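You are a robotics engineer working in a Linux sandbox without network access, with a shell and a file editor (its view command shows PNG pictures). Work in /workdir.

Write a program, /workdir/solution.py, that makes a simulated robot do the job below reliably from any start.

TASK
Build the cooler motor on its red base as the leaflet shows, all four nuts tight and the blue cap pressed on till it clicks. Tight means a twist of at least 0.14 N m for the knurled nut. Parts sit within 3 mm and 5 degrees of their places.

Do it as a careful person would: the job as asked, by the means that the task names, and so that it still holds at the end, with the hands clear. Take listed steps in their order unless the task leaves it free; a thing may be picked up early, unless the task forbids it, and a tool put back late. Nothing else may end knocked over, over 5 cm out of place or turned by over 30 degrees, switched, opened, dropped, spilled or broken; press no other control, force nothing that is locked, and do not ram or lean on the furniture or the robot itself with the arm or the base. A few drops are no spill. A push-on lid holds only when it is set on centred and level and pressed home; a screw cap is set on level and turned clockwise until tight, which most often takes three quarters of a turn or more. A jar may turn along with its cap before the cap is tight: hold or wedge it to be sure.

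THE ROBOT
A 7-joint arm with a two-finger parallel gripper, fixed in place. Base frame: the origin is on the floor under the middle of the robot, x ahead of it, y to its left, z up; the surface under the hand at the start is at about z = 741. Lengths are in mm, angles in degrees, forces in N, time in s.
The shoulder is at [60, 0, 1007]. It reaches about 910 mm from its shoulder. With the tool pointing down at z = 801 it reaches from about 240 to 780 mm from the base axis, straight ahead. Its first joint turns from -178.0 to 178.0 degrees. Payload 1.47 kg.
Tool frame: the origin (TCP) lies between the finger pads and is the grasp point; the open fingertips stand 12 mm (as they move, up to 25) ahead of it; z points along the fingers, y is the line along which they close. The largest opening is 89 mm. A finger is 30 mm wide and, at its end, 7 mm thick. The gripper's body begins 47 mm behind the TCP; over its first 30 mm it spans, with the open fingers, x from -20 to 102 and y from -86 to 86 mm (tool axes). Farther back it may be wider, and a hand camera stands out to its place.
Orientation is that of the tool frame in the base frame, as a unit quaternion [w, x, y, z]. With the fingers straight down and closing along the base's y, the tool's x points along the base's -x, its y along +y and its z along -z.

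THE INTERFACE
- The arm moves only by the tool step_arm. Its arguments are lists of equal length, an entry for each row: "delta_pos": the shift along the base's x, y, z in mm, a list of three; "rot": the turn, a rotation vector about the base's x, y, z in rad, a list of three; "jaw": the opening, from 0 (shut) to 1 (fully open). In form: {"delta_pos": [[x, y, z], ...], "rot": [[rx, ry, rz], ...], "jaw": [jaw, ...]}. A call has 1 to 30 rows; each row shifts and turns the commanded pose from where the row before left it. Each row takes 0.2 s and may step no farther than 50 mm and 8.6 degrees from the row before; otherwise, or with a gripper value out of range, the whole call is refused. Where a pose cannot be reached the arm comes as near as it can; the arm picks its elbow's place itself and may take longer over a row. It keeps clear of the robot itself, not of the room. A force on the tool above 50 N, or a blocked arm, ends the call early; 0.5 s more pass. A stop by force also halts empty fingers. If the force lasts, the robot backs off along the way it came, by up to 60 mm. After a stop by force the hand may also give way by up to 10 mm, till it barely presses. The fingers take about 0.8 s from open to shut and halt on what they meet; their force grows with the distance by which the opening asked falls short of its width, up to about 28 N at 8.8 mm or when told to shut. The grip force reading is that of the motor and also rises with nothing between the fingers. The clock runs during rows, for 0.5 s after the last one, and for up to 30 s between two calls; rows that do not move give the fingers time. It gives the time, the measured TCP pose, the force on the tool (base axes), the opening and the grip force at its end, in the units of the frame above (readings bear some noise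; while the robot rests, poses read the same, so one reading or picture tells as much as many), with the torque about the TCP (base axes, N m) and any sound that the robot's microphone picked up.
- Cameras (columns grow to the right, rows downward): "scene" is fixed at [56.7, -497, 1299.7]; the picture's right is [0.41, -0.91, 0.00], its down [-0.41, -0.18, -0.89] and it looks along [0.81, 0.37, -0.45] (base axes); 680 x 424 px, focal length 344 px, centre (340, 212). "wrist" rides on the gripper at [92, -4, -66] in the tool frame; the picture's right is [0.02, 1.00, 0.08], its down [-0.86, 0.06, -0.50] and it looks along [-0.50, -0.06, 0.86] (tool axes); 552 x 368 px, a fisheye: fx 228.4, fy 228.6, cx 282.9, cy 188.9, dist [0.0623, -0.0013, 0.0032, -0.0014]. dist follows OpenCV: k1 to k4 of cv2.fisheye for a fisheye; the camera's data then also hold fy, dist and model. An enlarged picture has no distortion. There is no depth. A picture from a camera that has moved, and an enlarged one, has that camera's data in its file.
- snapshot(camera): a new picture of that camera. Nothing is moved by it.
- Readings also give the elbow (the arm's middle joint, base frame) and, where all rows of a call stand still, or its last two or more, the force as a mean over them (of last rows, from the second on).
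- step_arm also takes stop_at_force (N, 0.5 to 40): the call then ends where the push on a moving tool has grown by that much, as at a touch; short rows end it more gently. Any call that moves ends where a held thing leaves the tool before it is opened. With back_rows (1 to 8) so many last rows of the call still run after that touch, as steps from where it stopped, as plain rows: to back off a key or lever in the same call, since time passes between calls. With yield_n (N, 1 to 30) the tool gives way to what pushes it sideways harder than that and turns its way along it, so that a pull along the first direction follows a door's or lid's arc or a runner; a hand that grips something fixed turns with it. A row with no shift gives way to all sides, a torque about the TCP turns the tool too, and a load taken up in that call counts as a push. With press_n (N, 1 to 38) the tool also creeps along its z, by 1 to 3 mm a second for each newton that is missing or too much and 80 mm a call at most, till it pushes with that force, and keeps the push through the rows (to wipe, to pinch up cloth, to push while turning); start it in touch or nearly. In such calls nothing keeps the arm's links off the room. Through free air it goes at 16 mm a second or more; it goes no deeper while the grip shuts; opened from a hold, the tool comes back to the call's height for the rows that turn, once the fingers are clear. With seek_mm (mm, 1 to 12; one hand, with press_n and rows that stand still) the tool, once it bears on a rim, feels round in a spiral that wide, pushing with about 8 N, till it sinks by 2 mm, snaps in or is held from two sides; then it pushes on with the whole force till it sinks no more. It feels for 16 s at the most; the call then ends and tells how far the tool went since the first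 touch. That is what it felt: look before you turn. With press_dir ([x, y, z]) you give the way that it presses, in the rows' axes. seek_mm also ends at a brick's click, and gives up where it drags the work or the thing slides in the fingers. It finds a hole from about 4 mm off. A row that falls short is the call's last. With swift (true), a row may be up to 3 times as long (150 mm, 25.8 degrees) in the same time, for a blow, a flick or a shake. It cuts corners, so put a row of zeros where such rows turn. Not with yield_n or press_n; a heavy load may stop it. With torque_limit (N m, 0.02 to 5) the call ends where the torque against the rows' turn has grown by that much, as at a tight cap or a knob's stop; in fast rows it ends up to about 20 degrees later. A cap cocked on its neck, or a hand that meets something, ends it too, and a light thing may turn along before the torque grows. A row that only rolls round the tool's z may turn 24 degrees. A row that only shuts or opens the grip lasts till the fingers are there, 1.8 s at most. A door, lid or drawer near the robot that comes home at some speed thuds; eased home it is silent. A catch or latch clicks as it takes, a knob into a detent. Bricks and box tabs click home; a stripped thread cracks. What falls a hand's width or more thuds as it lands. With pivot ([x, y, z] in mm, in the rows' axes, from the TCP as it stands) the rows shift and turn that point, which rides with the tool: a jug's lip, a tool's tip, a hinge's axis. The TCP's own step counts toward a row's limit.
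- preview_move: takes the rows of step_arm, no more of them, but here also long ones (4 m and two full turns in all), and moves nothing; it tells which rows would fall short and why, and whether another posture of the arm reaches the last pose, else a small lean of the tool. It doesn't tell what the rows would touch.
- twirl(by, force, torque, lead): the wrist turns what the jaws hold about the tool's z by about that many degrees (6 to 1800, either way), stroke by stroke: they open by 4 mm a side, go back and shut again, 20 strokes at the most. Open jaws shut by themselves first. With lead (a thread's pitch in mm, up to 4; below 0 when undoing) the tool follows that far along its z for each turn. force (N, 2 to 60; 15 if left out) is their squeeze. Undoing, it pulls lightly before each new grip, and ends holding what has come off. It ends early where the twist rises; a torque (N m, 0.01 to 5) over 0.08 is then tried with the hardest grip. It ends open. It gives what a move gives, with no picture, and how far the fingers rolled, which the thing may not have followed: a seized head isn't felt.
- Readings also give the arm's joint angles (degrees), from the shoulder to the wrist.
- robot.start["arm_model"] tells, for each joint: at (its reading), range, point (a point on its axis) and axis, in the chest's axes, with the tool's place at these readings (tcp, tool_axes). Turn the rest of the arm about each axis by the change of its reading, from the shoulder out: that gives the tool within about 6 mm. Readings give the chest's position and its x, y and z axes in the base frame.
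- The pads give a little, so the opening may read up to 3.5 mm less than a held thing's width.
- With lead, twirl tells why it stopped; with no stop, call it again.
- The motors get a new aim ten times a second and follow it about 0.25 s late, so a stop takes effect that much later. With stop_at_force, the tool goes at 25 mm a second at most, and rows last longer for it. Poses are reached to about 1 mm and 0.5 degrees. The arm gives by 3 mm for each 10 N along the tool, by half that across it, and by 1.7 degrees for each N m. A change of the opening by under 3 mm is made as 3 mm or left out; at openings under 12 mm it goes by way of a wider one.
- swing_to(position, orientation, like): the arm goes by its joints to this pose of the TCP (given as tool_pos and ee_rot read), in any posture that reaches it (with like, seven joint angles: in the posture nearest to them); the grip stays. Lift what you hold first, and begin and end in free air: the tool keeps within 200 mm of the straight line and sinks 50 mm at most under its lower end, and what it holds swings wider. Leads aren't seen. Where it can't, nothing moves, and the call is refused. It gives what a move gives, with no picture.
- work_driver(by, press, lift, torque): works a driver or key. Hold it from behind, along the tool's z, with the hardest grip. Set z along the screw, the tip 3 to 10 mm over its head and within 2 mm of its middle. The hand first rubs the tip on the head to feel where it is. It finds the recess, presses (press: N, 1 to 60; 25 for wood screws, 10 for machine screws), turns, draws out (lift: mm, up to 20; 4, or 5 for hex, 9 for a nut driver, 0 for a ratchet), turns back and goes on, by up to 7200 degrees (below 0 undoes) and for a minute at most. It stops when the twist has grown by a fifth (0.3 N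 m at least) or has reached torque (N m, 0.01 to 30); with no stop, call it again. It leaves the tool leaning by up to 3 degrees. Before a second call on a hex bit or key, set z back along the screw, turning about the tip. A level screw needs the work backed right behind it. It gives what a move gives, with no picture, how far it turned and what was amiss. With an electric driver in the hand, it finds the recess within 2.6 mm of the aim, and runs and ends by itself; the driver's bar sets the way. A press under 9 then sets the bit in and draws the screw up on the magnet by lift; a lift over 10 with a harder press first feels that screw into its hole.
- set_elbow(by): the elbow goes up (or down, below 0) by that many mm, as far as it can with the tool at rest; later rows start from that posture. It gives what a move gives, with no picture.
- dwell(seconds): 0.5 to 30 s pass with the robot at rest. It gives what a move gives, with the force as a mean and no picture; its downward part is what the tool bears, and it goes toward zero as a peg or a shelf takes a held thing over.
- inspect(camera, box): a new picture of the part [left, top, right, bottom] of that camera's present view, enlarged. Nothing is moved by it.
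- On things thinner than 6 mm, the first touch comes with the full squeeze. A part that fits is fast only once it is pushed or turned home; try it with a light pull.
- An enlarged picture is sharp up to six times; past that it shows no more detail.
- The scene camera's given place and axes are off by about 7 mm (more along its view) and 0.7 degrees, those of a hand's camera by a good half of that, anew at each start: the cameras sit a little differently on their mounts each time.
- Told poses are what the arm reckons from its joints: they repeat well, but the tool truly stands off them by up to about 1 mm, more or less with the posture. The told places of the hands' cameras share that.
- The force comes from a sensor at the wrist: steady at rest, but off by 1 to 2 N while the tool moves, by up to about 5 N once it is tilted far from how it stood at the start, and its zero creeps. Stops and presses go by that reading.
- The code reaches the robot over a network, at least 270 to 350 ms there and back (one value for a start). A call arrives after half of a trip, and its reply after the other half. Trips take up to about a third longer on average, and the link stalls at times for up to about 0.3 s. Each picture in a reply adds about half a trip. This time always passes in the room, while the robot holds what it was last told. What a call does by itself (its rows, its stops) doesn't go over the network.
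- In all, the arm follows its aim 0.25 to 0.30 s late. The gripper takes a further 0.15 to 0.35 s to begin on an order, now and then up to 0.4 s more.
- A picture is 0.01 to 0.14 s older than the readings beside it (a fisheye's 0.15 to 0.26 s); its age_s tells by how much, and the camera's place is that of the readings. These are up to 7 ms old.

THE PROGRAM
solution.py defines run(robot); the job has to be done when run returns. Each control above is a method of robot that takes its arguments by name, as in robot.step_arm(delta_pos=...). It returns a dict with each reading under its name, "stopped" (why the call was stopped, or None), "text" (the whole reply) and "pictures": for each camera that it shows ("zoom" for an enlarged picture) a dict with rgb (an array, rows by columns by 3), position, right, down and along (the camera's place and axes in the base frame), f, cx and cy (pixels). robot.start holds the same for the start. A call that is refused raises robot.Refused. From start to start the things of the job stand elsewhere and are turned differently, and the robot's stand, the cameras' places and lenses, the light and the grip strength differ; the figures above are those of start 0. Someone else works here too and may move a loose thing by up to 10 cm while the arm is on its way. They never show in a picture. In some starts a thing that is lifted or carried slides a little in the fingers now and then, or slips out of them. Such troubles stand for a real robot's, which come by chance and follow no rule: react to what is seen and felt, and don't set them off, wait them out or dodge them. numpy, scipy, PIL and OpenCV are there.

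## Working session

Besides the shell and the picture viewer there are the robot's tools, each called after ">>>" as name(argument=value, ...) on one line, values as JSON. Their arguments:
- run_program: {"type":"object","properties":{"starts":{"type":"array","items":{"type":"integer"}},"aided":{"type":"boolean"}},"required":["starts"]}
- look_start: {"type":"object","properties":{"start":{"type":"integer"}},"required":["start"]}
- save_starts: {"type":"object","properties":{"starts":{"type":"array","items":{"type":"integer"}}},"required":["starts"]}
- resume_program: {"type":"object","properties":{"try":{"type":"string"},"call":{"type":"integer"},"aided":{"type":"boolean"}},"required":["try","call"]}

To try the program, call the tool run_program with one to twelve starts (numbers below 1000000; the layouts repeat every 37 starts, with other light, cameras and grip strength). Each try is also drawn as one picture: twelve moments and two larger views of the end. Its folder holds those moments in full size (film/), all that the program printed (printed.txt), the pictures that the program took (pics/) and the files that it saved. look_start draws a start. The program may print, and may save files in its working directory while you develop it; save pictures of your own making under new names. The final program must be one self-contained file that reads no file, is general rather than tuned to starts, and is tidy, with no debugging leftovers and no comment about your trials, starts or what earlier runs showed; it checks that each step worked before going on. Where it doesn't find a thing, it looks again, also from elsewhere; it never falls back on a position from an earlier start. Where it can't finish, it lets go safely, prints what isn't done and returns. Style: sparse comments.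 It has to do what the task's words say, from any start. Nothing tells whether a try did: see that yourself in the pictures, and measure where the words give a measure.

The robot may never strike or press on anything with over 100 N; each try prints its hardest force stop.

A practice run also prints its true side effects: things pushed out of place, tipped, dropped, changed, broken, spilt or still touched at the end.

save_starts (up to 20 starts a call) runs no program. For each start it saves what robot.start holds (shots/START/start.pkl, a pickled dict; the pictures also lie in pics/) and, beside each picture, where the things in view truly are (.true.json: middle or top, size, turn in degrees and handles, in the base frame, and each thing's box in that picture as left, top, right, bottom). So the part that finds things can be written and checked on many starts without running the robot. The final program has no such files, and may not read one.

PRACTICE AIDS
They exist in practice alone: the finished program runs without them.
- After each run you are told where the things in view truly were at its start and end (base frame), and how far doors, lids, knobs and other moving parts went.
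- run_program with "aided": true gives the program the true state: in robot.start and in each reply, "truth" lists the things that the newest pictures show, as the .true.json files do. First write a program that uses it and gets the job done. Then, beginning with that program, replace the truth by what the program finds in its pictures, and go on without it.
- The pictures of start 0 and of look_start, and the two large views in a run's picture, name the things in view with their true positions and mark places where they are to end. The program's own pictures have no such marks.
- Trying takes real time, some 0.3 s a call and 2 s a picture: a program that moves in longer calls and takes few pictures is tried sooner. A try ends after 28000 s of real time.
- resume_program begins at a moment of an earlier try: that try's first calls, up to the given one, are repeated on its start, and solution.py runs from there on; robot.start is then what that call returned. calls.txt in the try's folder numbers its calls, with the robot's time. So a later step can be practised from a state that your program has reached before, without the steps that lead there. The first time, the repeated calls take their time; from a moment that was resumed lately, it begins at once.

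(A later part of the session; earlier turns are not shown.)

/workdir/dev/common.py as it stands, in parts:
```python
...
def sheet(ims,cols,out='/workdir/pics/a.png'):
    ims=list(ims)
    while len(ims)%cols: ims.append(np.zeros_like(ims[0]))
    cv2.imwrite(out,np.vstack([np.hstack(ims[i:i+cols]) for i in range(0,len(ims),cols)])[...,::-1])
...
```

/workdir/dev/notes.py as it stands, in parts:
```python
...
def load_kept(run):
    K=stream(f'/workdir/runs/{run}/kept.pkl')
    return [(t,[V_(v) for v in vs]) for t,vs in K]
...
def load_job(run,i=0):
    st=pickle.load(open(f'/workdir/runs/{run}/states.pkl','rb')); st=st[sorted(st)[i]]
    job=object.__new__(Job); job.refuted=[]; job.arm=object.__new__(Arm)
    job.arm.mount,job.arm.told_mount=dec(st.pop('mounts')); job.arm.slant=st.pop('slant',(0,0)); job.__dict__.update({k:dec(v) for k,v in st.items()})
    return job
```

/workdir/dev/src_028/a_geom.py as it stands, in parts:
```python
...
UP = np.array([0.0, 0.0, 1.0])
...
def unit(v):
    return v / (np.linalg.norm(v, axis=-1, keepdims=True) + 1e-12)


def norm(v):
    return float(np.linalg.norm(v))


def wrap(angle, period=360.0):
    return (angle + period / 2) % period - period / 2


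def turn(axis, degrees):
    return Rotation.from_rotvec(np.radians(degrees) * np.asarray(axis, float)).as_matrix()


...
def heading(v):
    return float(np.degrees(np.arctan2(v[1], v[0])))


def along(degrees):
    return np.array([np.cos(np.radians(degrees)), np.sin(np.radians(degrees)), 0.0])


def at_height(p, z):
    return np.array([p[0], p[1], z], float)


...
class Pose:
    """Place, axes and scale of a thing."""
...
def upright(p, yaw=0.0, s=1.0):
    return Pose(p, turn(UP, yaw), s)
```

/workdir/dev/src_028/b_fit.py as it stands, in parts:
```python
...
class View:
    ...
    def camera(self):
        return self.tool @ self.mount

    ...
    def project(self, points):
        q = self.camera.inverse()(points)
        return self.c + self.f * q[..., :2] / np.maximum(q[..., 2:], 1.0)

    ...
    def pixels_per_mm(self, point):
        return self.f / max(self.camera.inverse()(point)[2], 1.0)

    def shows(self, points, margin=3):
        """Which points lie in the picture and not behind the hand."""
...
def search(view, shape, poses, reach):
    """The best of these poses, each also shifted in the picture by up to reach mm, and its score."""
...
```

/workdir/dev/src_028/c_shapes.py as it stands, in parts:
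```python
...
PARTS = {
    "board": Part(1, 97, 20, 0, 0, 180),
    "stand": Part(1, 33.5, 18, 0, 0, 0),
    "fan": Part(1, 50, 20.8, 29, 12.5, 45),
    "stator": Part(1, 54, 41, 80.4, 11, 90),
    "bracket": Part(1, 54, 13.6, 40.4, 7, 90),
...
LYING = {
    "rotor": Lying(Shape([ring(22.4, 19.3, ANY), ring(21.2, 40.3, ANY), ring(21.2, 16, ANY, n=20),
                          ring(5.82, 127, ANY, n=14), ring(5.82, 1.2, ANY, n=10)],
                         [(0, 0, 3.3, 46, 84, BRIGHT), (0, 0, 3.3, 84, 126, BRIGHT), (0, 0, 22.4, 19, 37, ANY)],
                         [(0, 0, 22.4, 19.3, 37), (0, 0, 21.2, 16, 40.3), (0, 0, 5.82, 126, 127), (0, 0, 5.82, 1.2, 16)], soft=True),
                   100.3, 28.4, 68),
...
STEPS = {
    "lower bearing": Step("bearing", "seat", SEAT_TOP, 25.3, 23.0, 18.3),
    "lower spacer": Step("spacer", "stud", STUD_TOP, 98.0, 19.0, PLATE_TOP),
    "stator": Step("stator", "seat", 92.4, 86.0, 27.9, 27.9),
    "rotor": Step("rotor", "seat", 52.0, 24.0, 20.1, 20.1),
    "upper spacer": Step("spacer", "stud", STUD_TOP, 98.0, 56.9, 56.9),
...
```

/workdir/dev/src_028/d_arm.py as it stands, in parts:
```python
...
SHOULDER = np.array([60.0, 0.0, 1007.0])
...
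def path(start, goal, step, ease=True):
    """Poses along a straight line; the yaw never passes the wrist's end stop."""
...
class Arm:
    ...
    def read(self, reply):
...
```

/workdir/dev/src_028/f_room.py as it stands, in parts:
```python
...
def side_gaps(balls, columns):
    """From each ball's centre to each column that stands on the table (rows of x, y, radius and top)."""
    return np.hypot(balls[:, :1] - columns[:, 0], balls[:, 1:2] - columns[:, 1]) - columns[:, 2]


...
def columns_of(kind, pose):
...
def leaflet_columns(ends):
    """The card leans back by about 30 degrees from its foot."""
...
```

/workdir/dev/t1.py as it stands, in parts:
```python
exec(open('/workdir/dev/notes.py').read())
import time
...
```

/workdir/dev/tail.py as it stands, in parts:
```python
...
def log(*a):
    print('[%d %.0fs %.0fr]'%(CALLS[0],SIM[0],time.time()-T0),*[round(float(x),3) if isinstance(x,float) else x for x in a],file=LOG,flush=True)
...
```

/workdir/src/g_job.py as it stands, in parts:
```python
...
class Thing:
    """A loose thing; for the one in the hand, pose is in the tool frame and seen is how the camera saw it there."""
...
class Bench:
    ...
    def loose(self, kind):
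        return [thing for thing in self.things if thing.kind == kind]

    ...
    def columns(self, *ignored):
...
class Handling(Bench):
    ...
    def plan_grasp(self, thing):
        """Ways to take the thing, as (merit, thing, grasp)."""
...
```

View /workdir/pics/a.png

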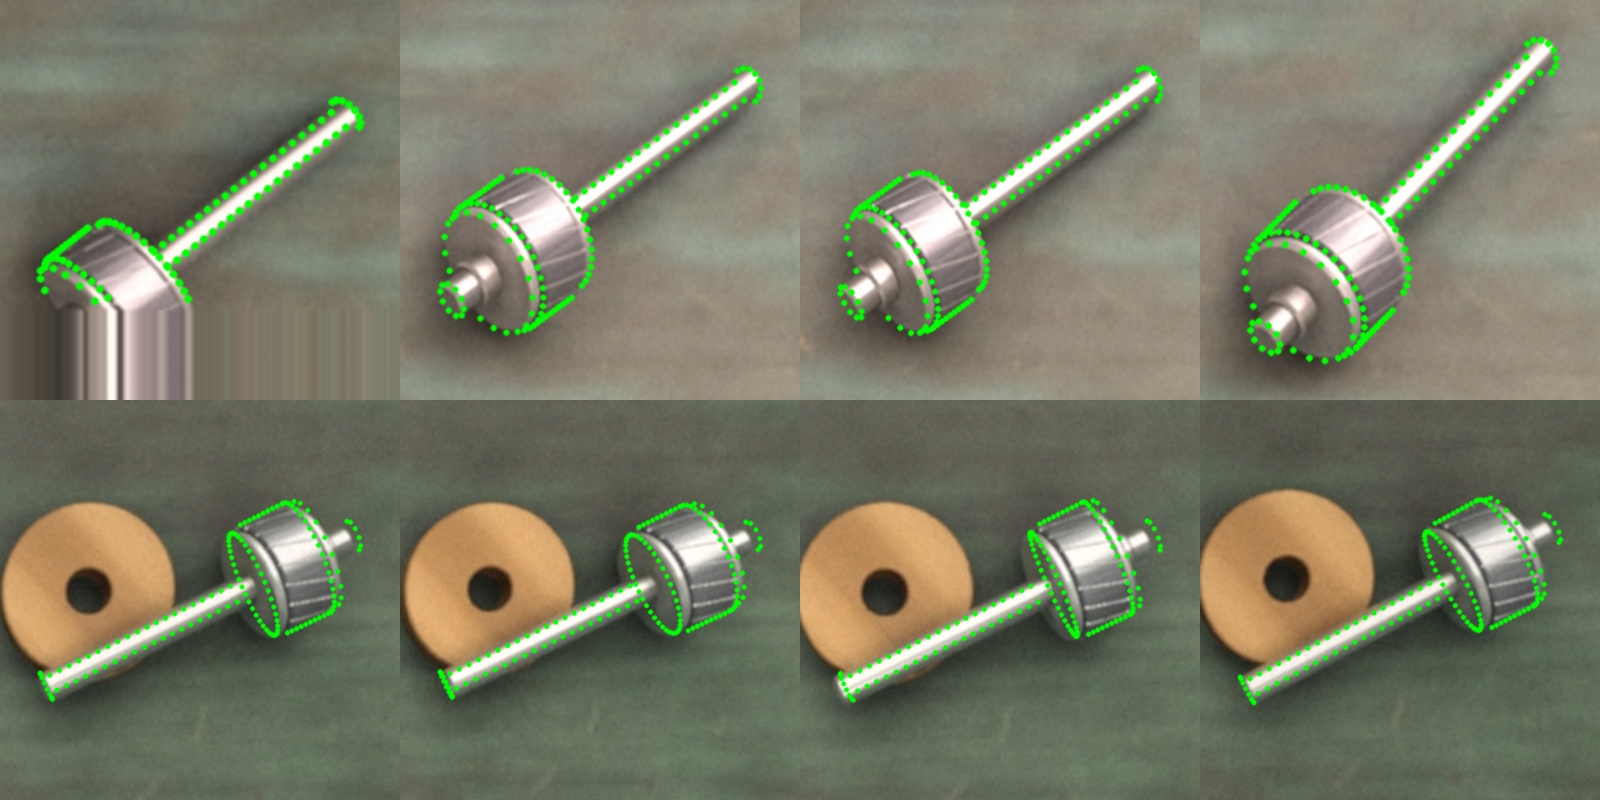

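```bash
cd /workdir && for r in 028_start24 028_start37 028_start38 028_start44 027_start20; do echo == $r; grep "UNSEEN\|ODD" runs/$r/log.txt | tail -3 | cut -c1-120; done; cat > /tmp/r3.py <<'E'
exec(open('/workdir/dev/notes.py').read())
import re
ims=[]
for run in '028_start24 028_start37 028_start38 028_start44 027_start20'.split():
    job=load_job(run,-1); K=[k for k in load_kept(run) if k[0]=='survey' and len(k[1])==11]
    L=[l for l in open(f'/workdir/runs/{run}/log.txt') if 'UNSEEN' in l or 'ODD' in l][-2:]
    pts={}
    for l in L:
        m=re.search(r'(?:UNSEEN|ODD) (\w+) \[\s*(\S+)\s+(\S+)\s*\] level (\S+)',l); pts[m[1]]=np.array([float(m[2]),float(m[3]),job.table+float(m[4])])
    if '44' in run: pts={'nut':np.array([845,-93,job.table+10])}
    for k,p in pts.items():
        vs=sorted([v for v in K[-1][1] if v.shows(p[None],25)[0]],key=lambda v:norm(v.camera.p-p))
        print(run,k,p,len(vs))
        for v in (vs[0],vs[-1]):
            h=int(75*v.pixels_per_mm(p)); im=cv2.resize(cv2.getRectSubPix(v.rgb,(2*h,2*h),tuple(v.project(p).tolist())),(330,330),interpolation=cv2.INTER_CUBIC)
            cv2.putText(im,run+' '+k,(4,14),0,0.45,(255,255,0),1); ims.append(im)
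sheet(ims,6)
E
python3 /tmp/r3.py
```

```text
== 028_start24
[728 1432s 1660r] UNSEEN bracket [ 700. -220.] level 17 tilt 11 from base [ -38. -252.]
[751 1471s 1714r] UNSEEN bracket [ 700. -220.] level 17 tilt 11 from base [ -38. -252.]
[796 1564s 1829r] UNSEEN bracket [ 698. -220.] level 18 tilt 11 from base [ -39. -251.]
== 028_start37
[490 1048s 2047r] UNSEEN spacer [687. -35.] level 7 tilt 90 from base [88. -3.]
[490 1048s 2047r] UNSEEN rotor [613. -40.] level 95 tilt 24 from base [15. -6.]
[528 1157s 2260r] UNSEEN rotor [613. -40.] level 95 tilt 24 from base [15. -6.]
== 028_start38
[1041 2125s 3505r] ODD sleeve [627.  60.] level 12 tilt 46 from base [18. 69.]
[1065 2167s 3540r] ODD sleeve [627.  60.] level 12 tilt 46 from base [18. 69.]
[1089 2209s 3576r] ODD sleeve [627.  60.] level 12 tilt 46 from base [18. 69.]
== 028_start44
== 027_start20
028_start24 bracket [ 698.   -220.    760.47] 1
028_start37 rotor [613.   -40.   834.83] 2
028_start38 sleeve [627.    60.   754.76] 2
028_start44 nut [845.   -93.   758.94] 2
```

View /workdir/pics/a.png

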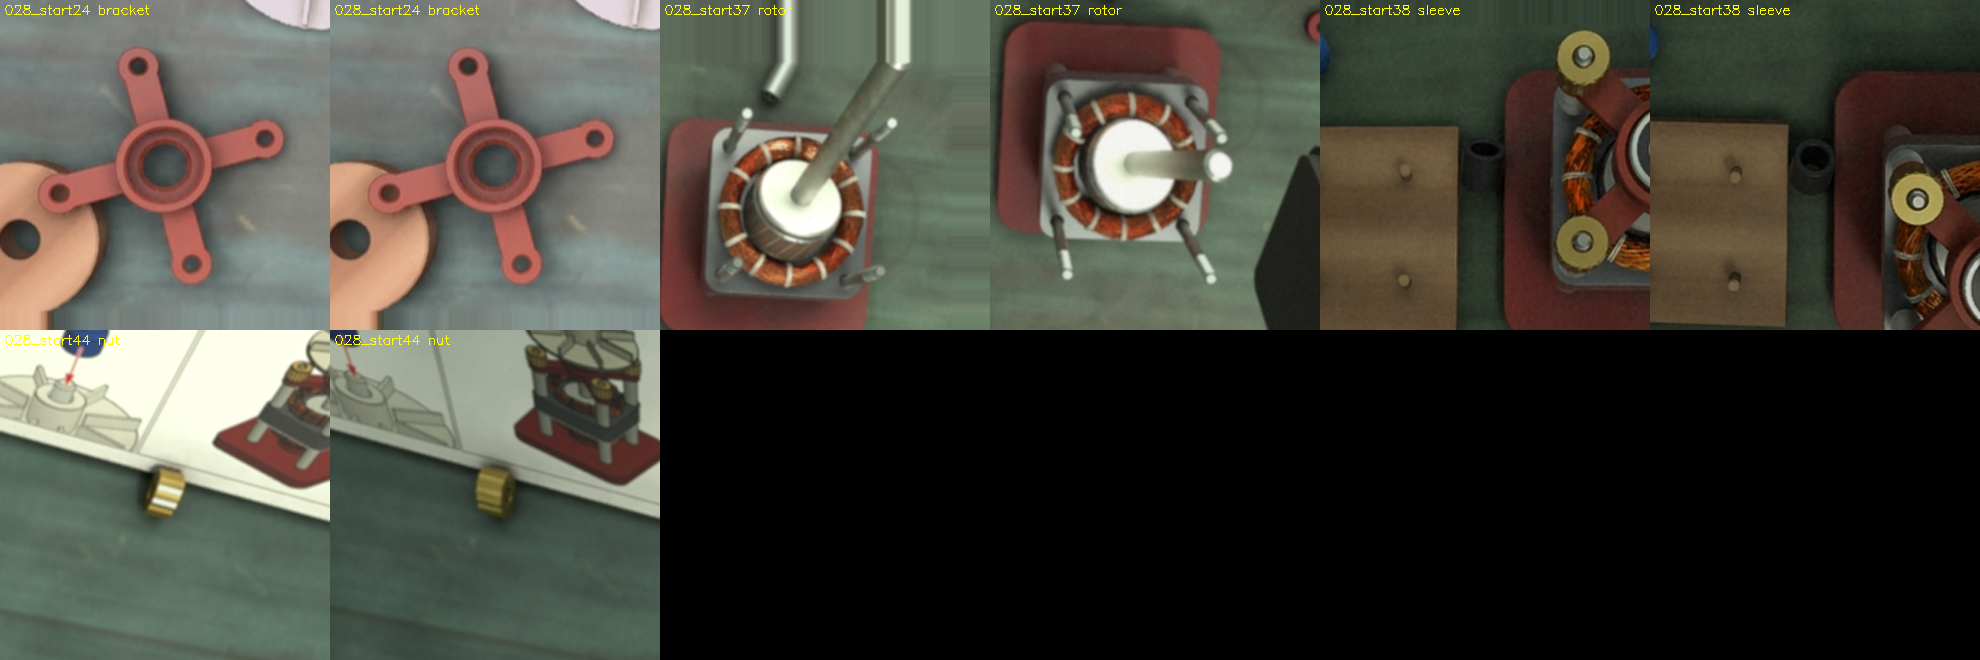

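```bash
cd /workdir && cat > /tmp/s1.py <<'E'
exec(open('/workdir/dev/notes.py').read())
import re,os
n=0
for d in sorted(glob.glob('/workdir/runs/0[12]*_start*')):
    run=os.path.basename(d)
    if not os.path.exists(d+'/log.txt') or int(run[:3])<17: continue
    try: job=load_job(run,-1)
    except Exception: continue
    L=open(d+'/log.txt').read().split('\n'); kind=None; out=[]; picks=0
    for i,l in enumerate(L):
        m=re.search(r'\] pick (\w+) \[\s*(\S+)\s+(\S+)',l)
        if m: kind=m[1]; src=np.array([float(m[2]),float(m[3])]); picks+=1
        if '] grip ' in l: tg=float(re.search(r' (\d+)s',l)[1])
        if 'SLIP True' in l and not any('INJECT' in x for x in L[i-3:i]):
            p=np.array(re.search(r'True \[([^\]]*)\]',l)[1].split(),float)
            out.append('%s t%.0f src%.0f base%.0f h%.0f'%(kind,float(re.search(r' (\d+)s',l)[1])-tg,norm(p[:2]-src),norm((p-job.base.p)[:2]),p[2]-job.table))
    n+=1
    if out: print(run,picks,'; '.join(out))
print(n)
E
python3 /tmp/s1.py
```

```text
023_start10 26 fan t2 src3 base172 h63
023_start6 34 bearing t7 src249 base78 h202; spacer t10 src227 base13 h214; fan t3 src77 base117 h150
026_start11 33 nut t7 src231 base79 h198; nut t3 src0 base110 h126; nut t2 src1 base131 h123; nut t3 src0 base131 h132; fan t4 src22 base333 h70
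026_start12 25 nut t4 src161 base87 h129; nut t7 src130 base131 h99; fan t4 src91 base324 h65
026_start4 16 bearing t11 src174 base6 h66; bearing t3 src4 base100 h103; bearing t33 src260 base139 h79; bearing t3 src20 base117 h56; rotor t4 src180 base189 h142
027_start21 32 fan t4 src119 base99 h191
028_start24 25 bearing t3 src12 base108 h126; spacer t5 src194 base111 h109
028_start42 34 stator t3 src5 base172 h141; spacer t4 src119 base123 h103
028_start44 47 bearing t3 src8 base312 h54
45
```

```bash
cd /workdir && nproc && cat > dev/mc.py <<'E'
# Monte-Carlo: a small part rolls until it meets something; is there a grasp plan?
exec(open('/workdir/dev/notes.py').read())
import os,collections
from multiprocessing import Pool
def log(*a): pass
RUNS=[os.path.basename(d) for d in sorted(glob.glob('/workdir/runs/02[678]_start*'))]
ORDER=[n for n,s in STEPS.items() for _ in range(4 if s.guide=='stud' else 1)]
def one(seed):
    rng=np.random.default_rng(seed); run=RUNS[seed%len(RUNS)]; job=load_job(run,0)
    i=rng.choice([i for i,n in enumerate(ORDER) if STEPS[n].kind in ('spacer','nut','sleeve','cap','bearing')]); kind=STEPS[ORDER[i]].kind
    job.done=ORDER[:i]
    for n in ORDER[:i+1]:
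        c=job.loose(STEPS[n].kind)
        if not c: return None
        t=c[rng.integers(len(c))]; job.things.remove(t)
    part=PARTS[kind]; cols=job.columns(); p=t.pose.p+(job.base.p-t.pose.p)*rng.random()*0.6+along(rng.random()*360)*30; a=rng.random()*360
    lying=kind in LYING and rng.random()<0.75
    def foot(p):
        if lying: return np.array([p+u*part.height/2*along(a+90)+v*part.radius*along(a) for u in (-1,0,1) for v in (-1,0,1)])
        return np.array([p+part.radius*along(b) for b in range(0,360,30)])
    if side_gaps(foot(p),cols).min()<0: return None
    hit='free'
    for _ in range(int(rng.random()*250)):
        g=side_gaps(foot(p+along(a)),cols).min(0)
        if g.min()<0:
            c=cols[g.argmin()]; hit='base' if norm(c[:2]-job.base.p[:2])<70 else 'leaflet' if job.leaflet is not None and side_gaps(c[None],np.array(leaflet_columns(job.leaflet))).min()<-15 else min(job.things,key=lambda t:side_gaps(c[None],np.array(columns_of(t.kind,t.pose))).min()).kind
            if hit=='leaflet': p=p+3*along(a)
            break
        p=p+along(a)
    if lying:
        R=turn(UP,a+90)@turn((0,1,0),90); pose=Pose(at_height(p,job.table+LYING[kind].height*job.scale)-R[:,2]*part.height/2,R,job.scale)
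    else: pose=upright(at_height(p,job.table),0,job.scale)
    th=Thing(kind,pose); job.things.append(th); plans=job.plan_grasp(th)
    return seed,kind,lying,hit,round(norm((p-SHOULDER)[:2])),max(plans,key=lambda q:q[0])[2][1:] if plans else None
if __name__=='__main__':
    with Pool(4) as P: R=[r for r in P.map(one,range(1200)) if r]
    C=collections.Counter((r[3],r[2]) for r in R); F=collections.Counter((r[3],r[2]) for r in R if r[5] is None)
    print(len(R),sum(F.values()),{k:(F[k],C[k]) for k in C if F[k]})
    for r in [r for r in R if r[5] is None or (len(r[5])>4 and r[5][4])][:40]: print(r)
E
time python3 dev/mc.py
```

```text
2
715 102 {('base', False): (3, 36), ('free', True): (17, 242), ('free', False): (6, 141), ('leaflet', False): (15, 23), ('base', True): (12, 51), ('leaflet', True): (34, 34), ('nut', True): (1, 22), ('board', True): (11, 73), ('cap', False): (1, 9), ('cap', True): (2, 8)}
(7, 'cap', True, 'free', 770, None)
(28, 'nut', True, 'leaflet', 752, None)
(29, 'sleeve', True, 'leaflet', 837, None)
(39, 'cap', True, 'leaflet', 790, None)
(45, 'sleeve', True, 'board', 568, None)
(66, 'cap', False, 'base', 607, None)
(82, 'nut', True, 'leaflet', 855, None)
(96, 'nut', True, 'leaflet', 781, None)
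(100, 'nut', True, 'base', 606, None)
(142, 'bearing', False, 'leaflet', 767, None)
(149, 'spacer', True, 'board', 457, None)
(153, 'nut', True, 'leaflet', 768, None)
(165, 'bearing', False, 'leaflet', 801, None)
(167, 'nut', True, 'leaflet', 779, None)
(169, 'sleeve', True, 'base', 558, None)
(173, 'nut', False, 'leaflet', 788, None)
(192, 'nut', True, 'leaflet', 770, None)
(194, 'cap', True, 'free', 875, None)
(197, 'sleeve', True, 'leaflet', 805, None)
(207, 'spacer', True, 'base', 509, None)
(214, 'bearing', False, 'leaflet', 790, None)
(217, 'nut', True, 'leaflet', 772, None)
(222, 'spacer', True, 'base', 537, None)
(228, 'nut', True, 'leaflet', 752, None)
(239, 'nut', True, 'leaflet', 789, None)
(240, 'sleeve', True, 'leaflet', 794, None)
(244, 'cap', True, 'base', 604, None)
(246, 'nut', True, 'free', 811, None)
(282, 'nut', True, 'free', 763, None)
(287, 'sleeve', True, 'leaflet', 791, None)
(289, 'nut', True, 'free', 892, None)
(299, 'nut', True, 'leaflet', 774, None)
(308, 'nut', False, 'free', 795, None)
(349, 'nut', True, 'leaflet', 765, None)
(358, 'nut', True, 'free', 773, None)
(379, 'nut', False, 'leaflet', 794, None)
(382, 'bearing', False, 'leaflet', 772, None)
(398, 'sleeve', True, 'leaflet', 804, None)
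(464, 'spacer', True, 'nut', 637, None)
(470, 'nut', False, 'cap', 612, None)
real	2m33.740s
user	3m20.108s
sys	1m28.866s
```

```bash
cd /workdir && cat > /tmp/l1.py <<'E'
exec(open('/workdir/dev/notes.py').read())
import os
for d in sorted(glob.glob('/workdir/runs/02[678]_start*')):
    run=os.path.basename(d); n=int(run.split('start')[1])
    if n>26: continue
    job=load_job(run,0)
    T=json.load(open(glob.glob(f'/workdir/shots/{n}/pics/*scene*.true.json')[0]))
    T=T if isinstance(T,list) else T.get('things',T)
    t=[t for t in T if 'leaf' in t['name']]
    if not t or job.leaflet is None: print(run,'none',[t['name'] for t in T][:30] if not t else ''); continue
    t=t[0]; e=job.leaflet; back=np.cross(unit(e[1]-e[0]),UP); c=np.array(t['centre'])
    print(run,t['size'],t.get('tilt'),np.array(t['foot_top_z'])-job.table,'behind foot %.1f'%((c-e[0])@back),'h %.1f'%(c[2]-job.table),'dyaw %.1f'%wrap(t['yaw']-heading(back),90),'len',round(norm(e[1]-e[0])))
job=load_job('028_start44',-1); e=job.leaflet; back=np.cross(unit(e[1]-e[0]),UP); print((np.array([845,-93,0])-e[0])@back)
E
python3 /tmp/l1.py; grep things runs/028_start44/log.txt | tail -1 | cut -c1-400
```

```text
026_start0 none ['motor base', 'sealed bearing', 'sealed bearing', 'stud spacer', 'stud spacer', 'stud spacer', 'stud spacer', 'stud spacer', 'stud spacer', 'stud spacer', 'stud spacer', 'rewound stator', 'motor rotor', 'bearing bracket', 'shaft sleeve', 'cooling fan']
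026_start11 none ['motor base', 'sealed bearing', 'sealed bearing', 'stud spacer', 'stud spacer', 'stud spacer', 'stud spacer', 'stud spacer', 'stud spacer', 'stud spacer', 'stud spacer', 'rewound stator', 'motor rotor', 'bearing bracket', 'shaft sleeve', 'cooling fan']
026_start12 none ['motor base', 'sealed bearing', 'sealed bearing', 'stud spacer', 'stud spacer', 'stud spacer', 'stud spacer', 'stud spacer', 'stud spacer', 'stud spacer', 'stud spacer', 'rewound stator', 'motor rotor', 'bearing bracket', 'shaft sleeve', 'cooling fan']
026_start13 none ['motor base', 'sealed bearing', 'sealed bearing', 'stud spacer', 'stud spacer', 'stud spacer', 'stud spacer', 'stud spacer', 'stud spacer', 'stud spacer', 'stud spacer', 'rewound stator', 'motor rotor', 'bearing bracket', 'shaft sleeve', 'cooling fan']
026_start16 none ['motor base', 'sealed bearing', 'sealed bearing', 'stud spacer', 'stud spacer', 'stud spacer', 'stud spacer', 'stud spacer', 'stud spacer', 'stud spacer', 'stud spacer', 'rewound stator', 'motor rotor', 'bearing bracket', 'shaft sleeve', 'cooling fan']
026_start17 none ['motor base', 'sealed bearing', 'sealed bearing', 'stud spacer', 'stud spacer', 'stud spacer', 'stud spacer', 'stud spacer', 'stud spacer', 'stud spacer', 'stud spacer', 'rewound stator', 'motor rotor', 'bearing bracket', 'shaft sleeve', 'cooling fan']
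026_start18 none ['motor base', 'sealed bearing', 'sealed bearing', 'stud spacer', 'stud spacer', 'stud spacer', 'stud spacer', 'stud spacer', 'stud spacer', 'stud spacer', 'stud spacer', 'rewound stator', 'motor rotor', 'bearing bracket', 'shaft sleeve', 'cooling fan']
026_start2 none ['motor base', 'sealed bearing', 'sealed bearing', 'stud spacer', 'stud spacer', 'stud spacer', 'stud spacer', 'stud spacer', 'stud spacer', 'stud spacer', 'stud spacer', 'rewound stator', 'motor rotor', 'bearing bracket', 'shaft sleeve', 'cooling fan']
026_start3 none ['motor base', 'sealed bearing', 'sealed bearing', 'stud spacer', 'stud spacer', 'stud spacer', 'stud spacer', 'stud spacer', 'stud spacer', 'stud spacer', 'stud spacer', 'rewound stator', 'motor rotor', 'bearing bracket', 'shaft sleeve', 'cooling fan']
026_start4 none ['motor base', 'sealed bearing', 'sealed bearing', 'stud spacer', 'stud spacer', 'stud spacer', 'stud spacer', 'stud spacer', 'stud spacer', 'stud spacer', 'stud spacer', 'rewound stator', 'motor rotor', 'bearing bracket', 'shaft sleeve', 'cooling fan']
027_start20 none ['motor base', 'sealed bearing', 'sealed bearing', 'stud spacer', 'stud spacer', 'stud spacer', 'stud spacer', 'stud spacer', 'stud spacer', 'stud spacer', 'stud spacer', 'rewound stator', 'motor rotor', 'bearing bracket', 'shaft sleeve', 'cooling fan']
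027_start21 none ['motor base', 'sealed bearing', 'sealed bearing', 'stud spacer', 'stud spacer', 'stud spacer', 'stud spacer', 'stud spacer', 'stud spacer', 'stud spacer', 'stud spacer', 'rewound stator', 'motor rotor', 'bearing bracket', 'shaft sleeve', 'cooling fan']
027_start22 none ['motor base', 'sealed bearing', 'sealed bearing', 'stud spacer', 'stud spacer', 'stud spacer', 'stud spacer', 'stud spacer', 'stud spacer', 'stud spacer', 'stud spacer', 'rewound stator', 'motor rotor', 'bearing bracket', 'shaft sleeve', 'cooling fan']
028_start23 none ['motor base', 'sealed bearing', 'sealed bearing', 'stud spacer', 'stud spacer', 'stud spacer', 'stud spacer', 'stud spacer', 'stud spacer', 'stud spacer', 'stud spacer', 'rewound stator', 'motor rotor', 'bearing bracket', 'shaft sleeve', 'cooling fan']
028_start24 none ['motor base', 'sealed bearing', 'sealed bearing', 'stud spacer', 'stud spacer', 'stud spacer', 'stud spacer', 'stud spacer', 'stud spacer', 'stud spacer', 'stud spacer', 'rewound stator', 'motor rotor', 'bearing bracket', 'shaft sleeve', 'cooling fan']
028_start26 none ['motor base', 'sealed bearing', 'sealed bearing', 'stud spacer', 'stud spacer', 'stud spacer', 'stud spacer', 'stud spacer', 'stud spacer', 'stud spacer', 'stud spacer', 'rewound stator', 'motor rotor', 'bearing bracket', 'shaft sleeve', 'cooling fan']
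-9.078603181792326
[1432 2864s 3960r] things [('board', 559, 154, 0.71), ('stand', 514, -359, 0.97), ('fan', 626, -391, 0.87), ('cap', 681, 67, 0.73), ('sleeve', 734, 78, 0.74), ('nut', 845, -99, 0.72, 90)] {}
```

```bash
cd /workdir && ls runs/028_start44/film | tr '\n' ' '; cat > /tmp/l2.py <<'E'
exec(open('/workdir/dev/notes.py').read())
job=load_job('028_start44',-1); e=job.leaflet; back=np.cross(unit(e[1]-e[0]),UP); print(e)
K=[k for k in load_kept('028_start44') if k[0]=='survey']
V=[v for k in K for v in k[1]]
ims=[]
for end in e:
    p=end+30*back+40*UP
    vs=[v for v in V if v.shows(np.array([p,end]),40).all()]
    vs.sort(key=lambda v:(v.camera.p-p)@unit(e[1]-e[0]))
    for v in (vs[0],vs[-1]):
        im=cv2.resize(v.rgb,None,fx=3,fy=3,interpolation=cv2.INTER_CUBIC)
        for d in range(0,100,5):
            for q in (end+d*back+1.8*d*UP,end+d*unit(e.mean(0)-end)): cv2.circle(im,tuple((v.project(q)*3+1).astype(int).tolist()),3,(255,0,0),-1)
        h=int(330*v.pixels_per_mm(p)); ims.append(cv2.resize(cv2.getRectSubPix(im,(2*h,2*h),tuple((3*v.project(p)).tolist())),(480,480),interpolation=cv2.INTER_AREA))
sheet(ims,4)
E
python3 /tmp/l2.py
```

```text
00_0s.png 01_58s.png 02_131s.png 03_225s.png 04_380s.png 05_642s.png 06_1035s.png 07_1278s.png 08_1576s.png 09_1942s.png 10_2406s.png 11_2882s.png [[ 813.13 -326.02  748.94]
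 [ 887.45   95.47  748.94]]
```

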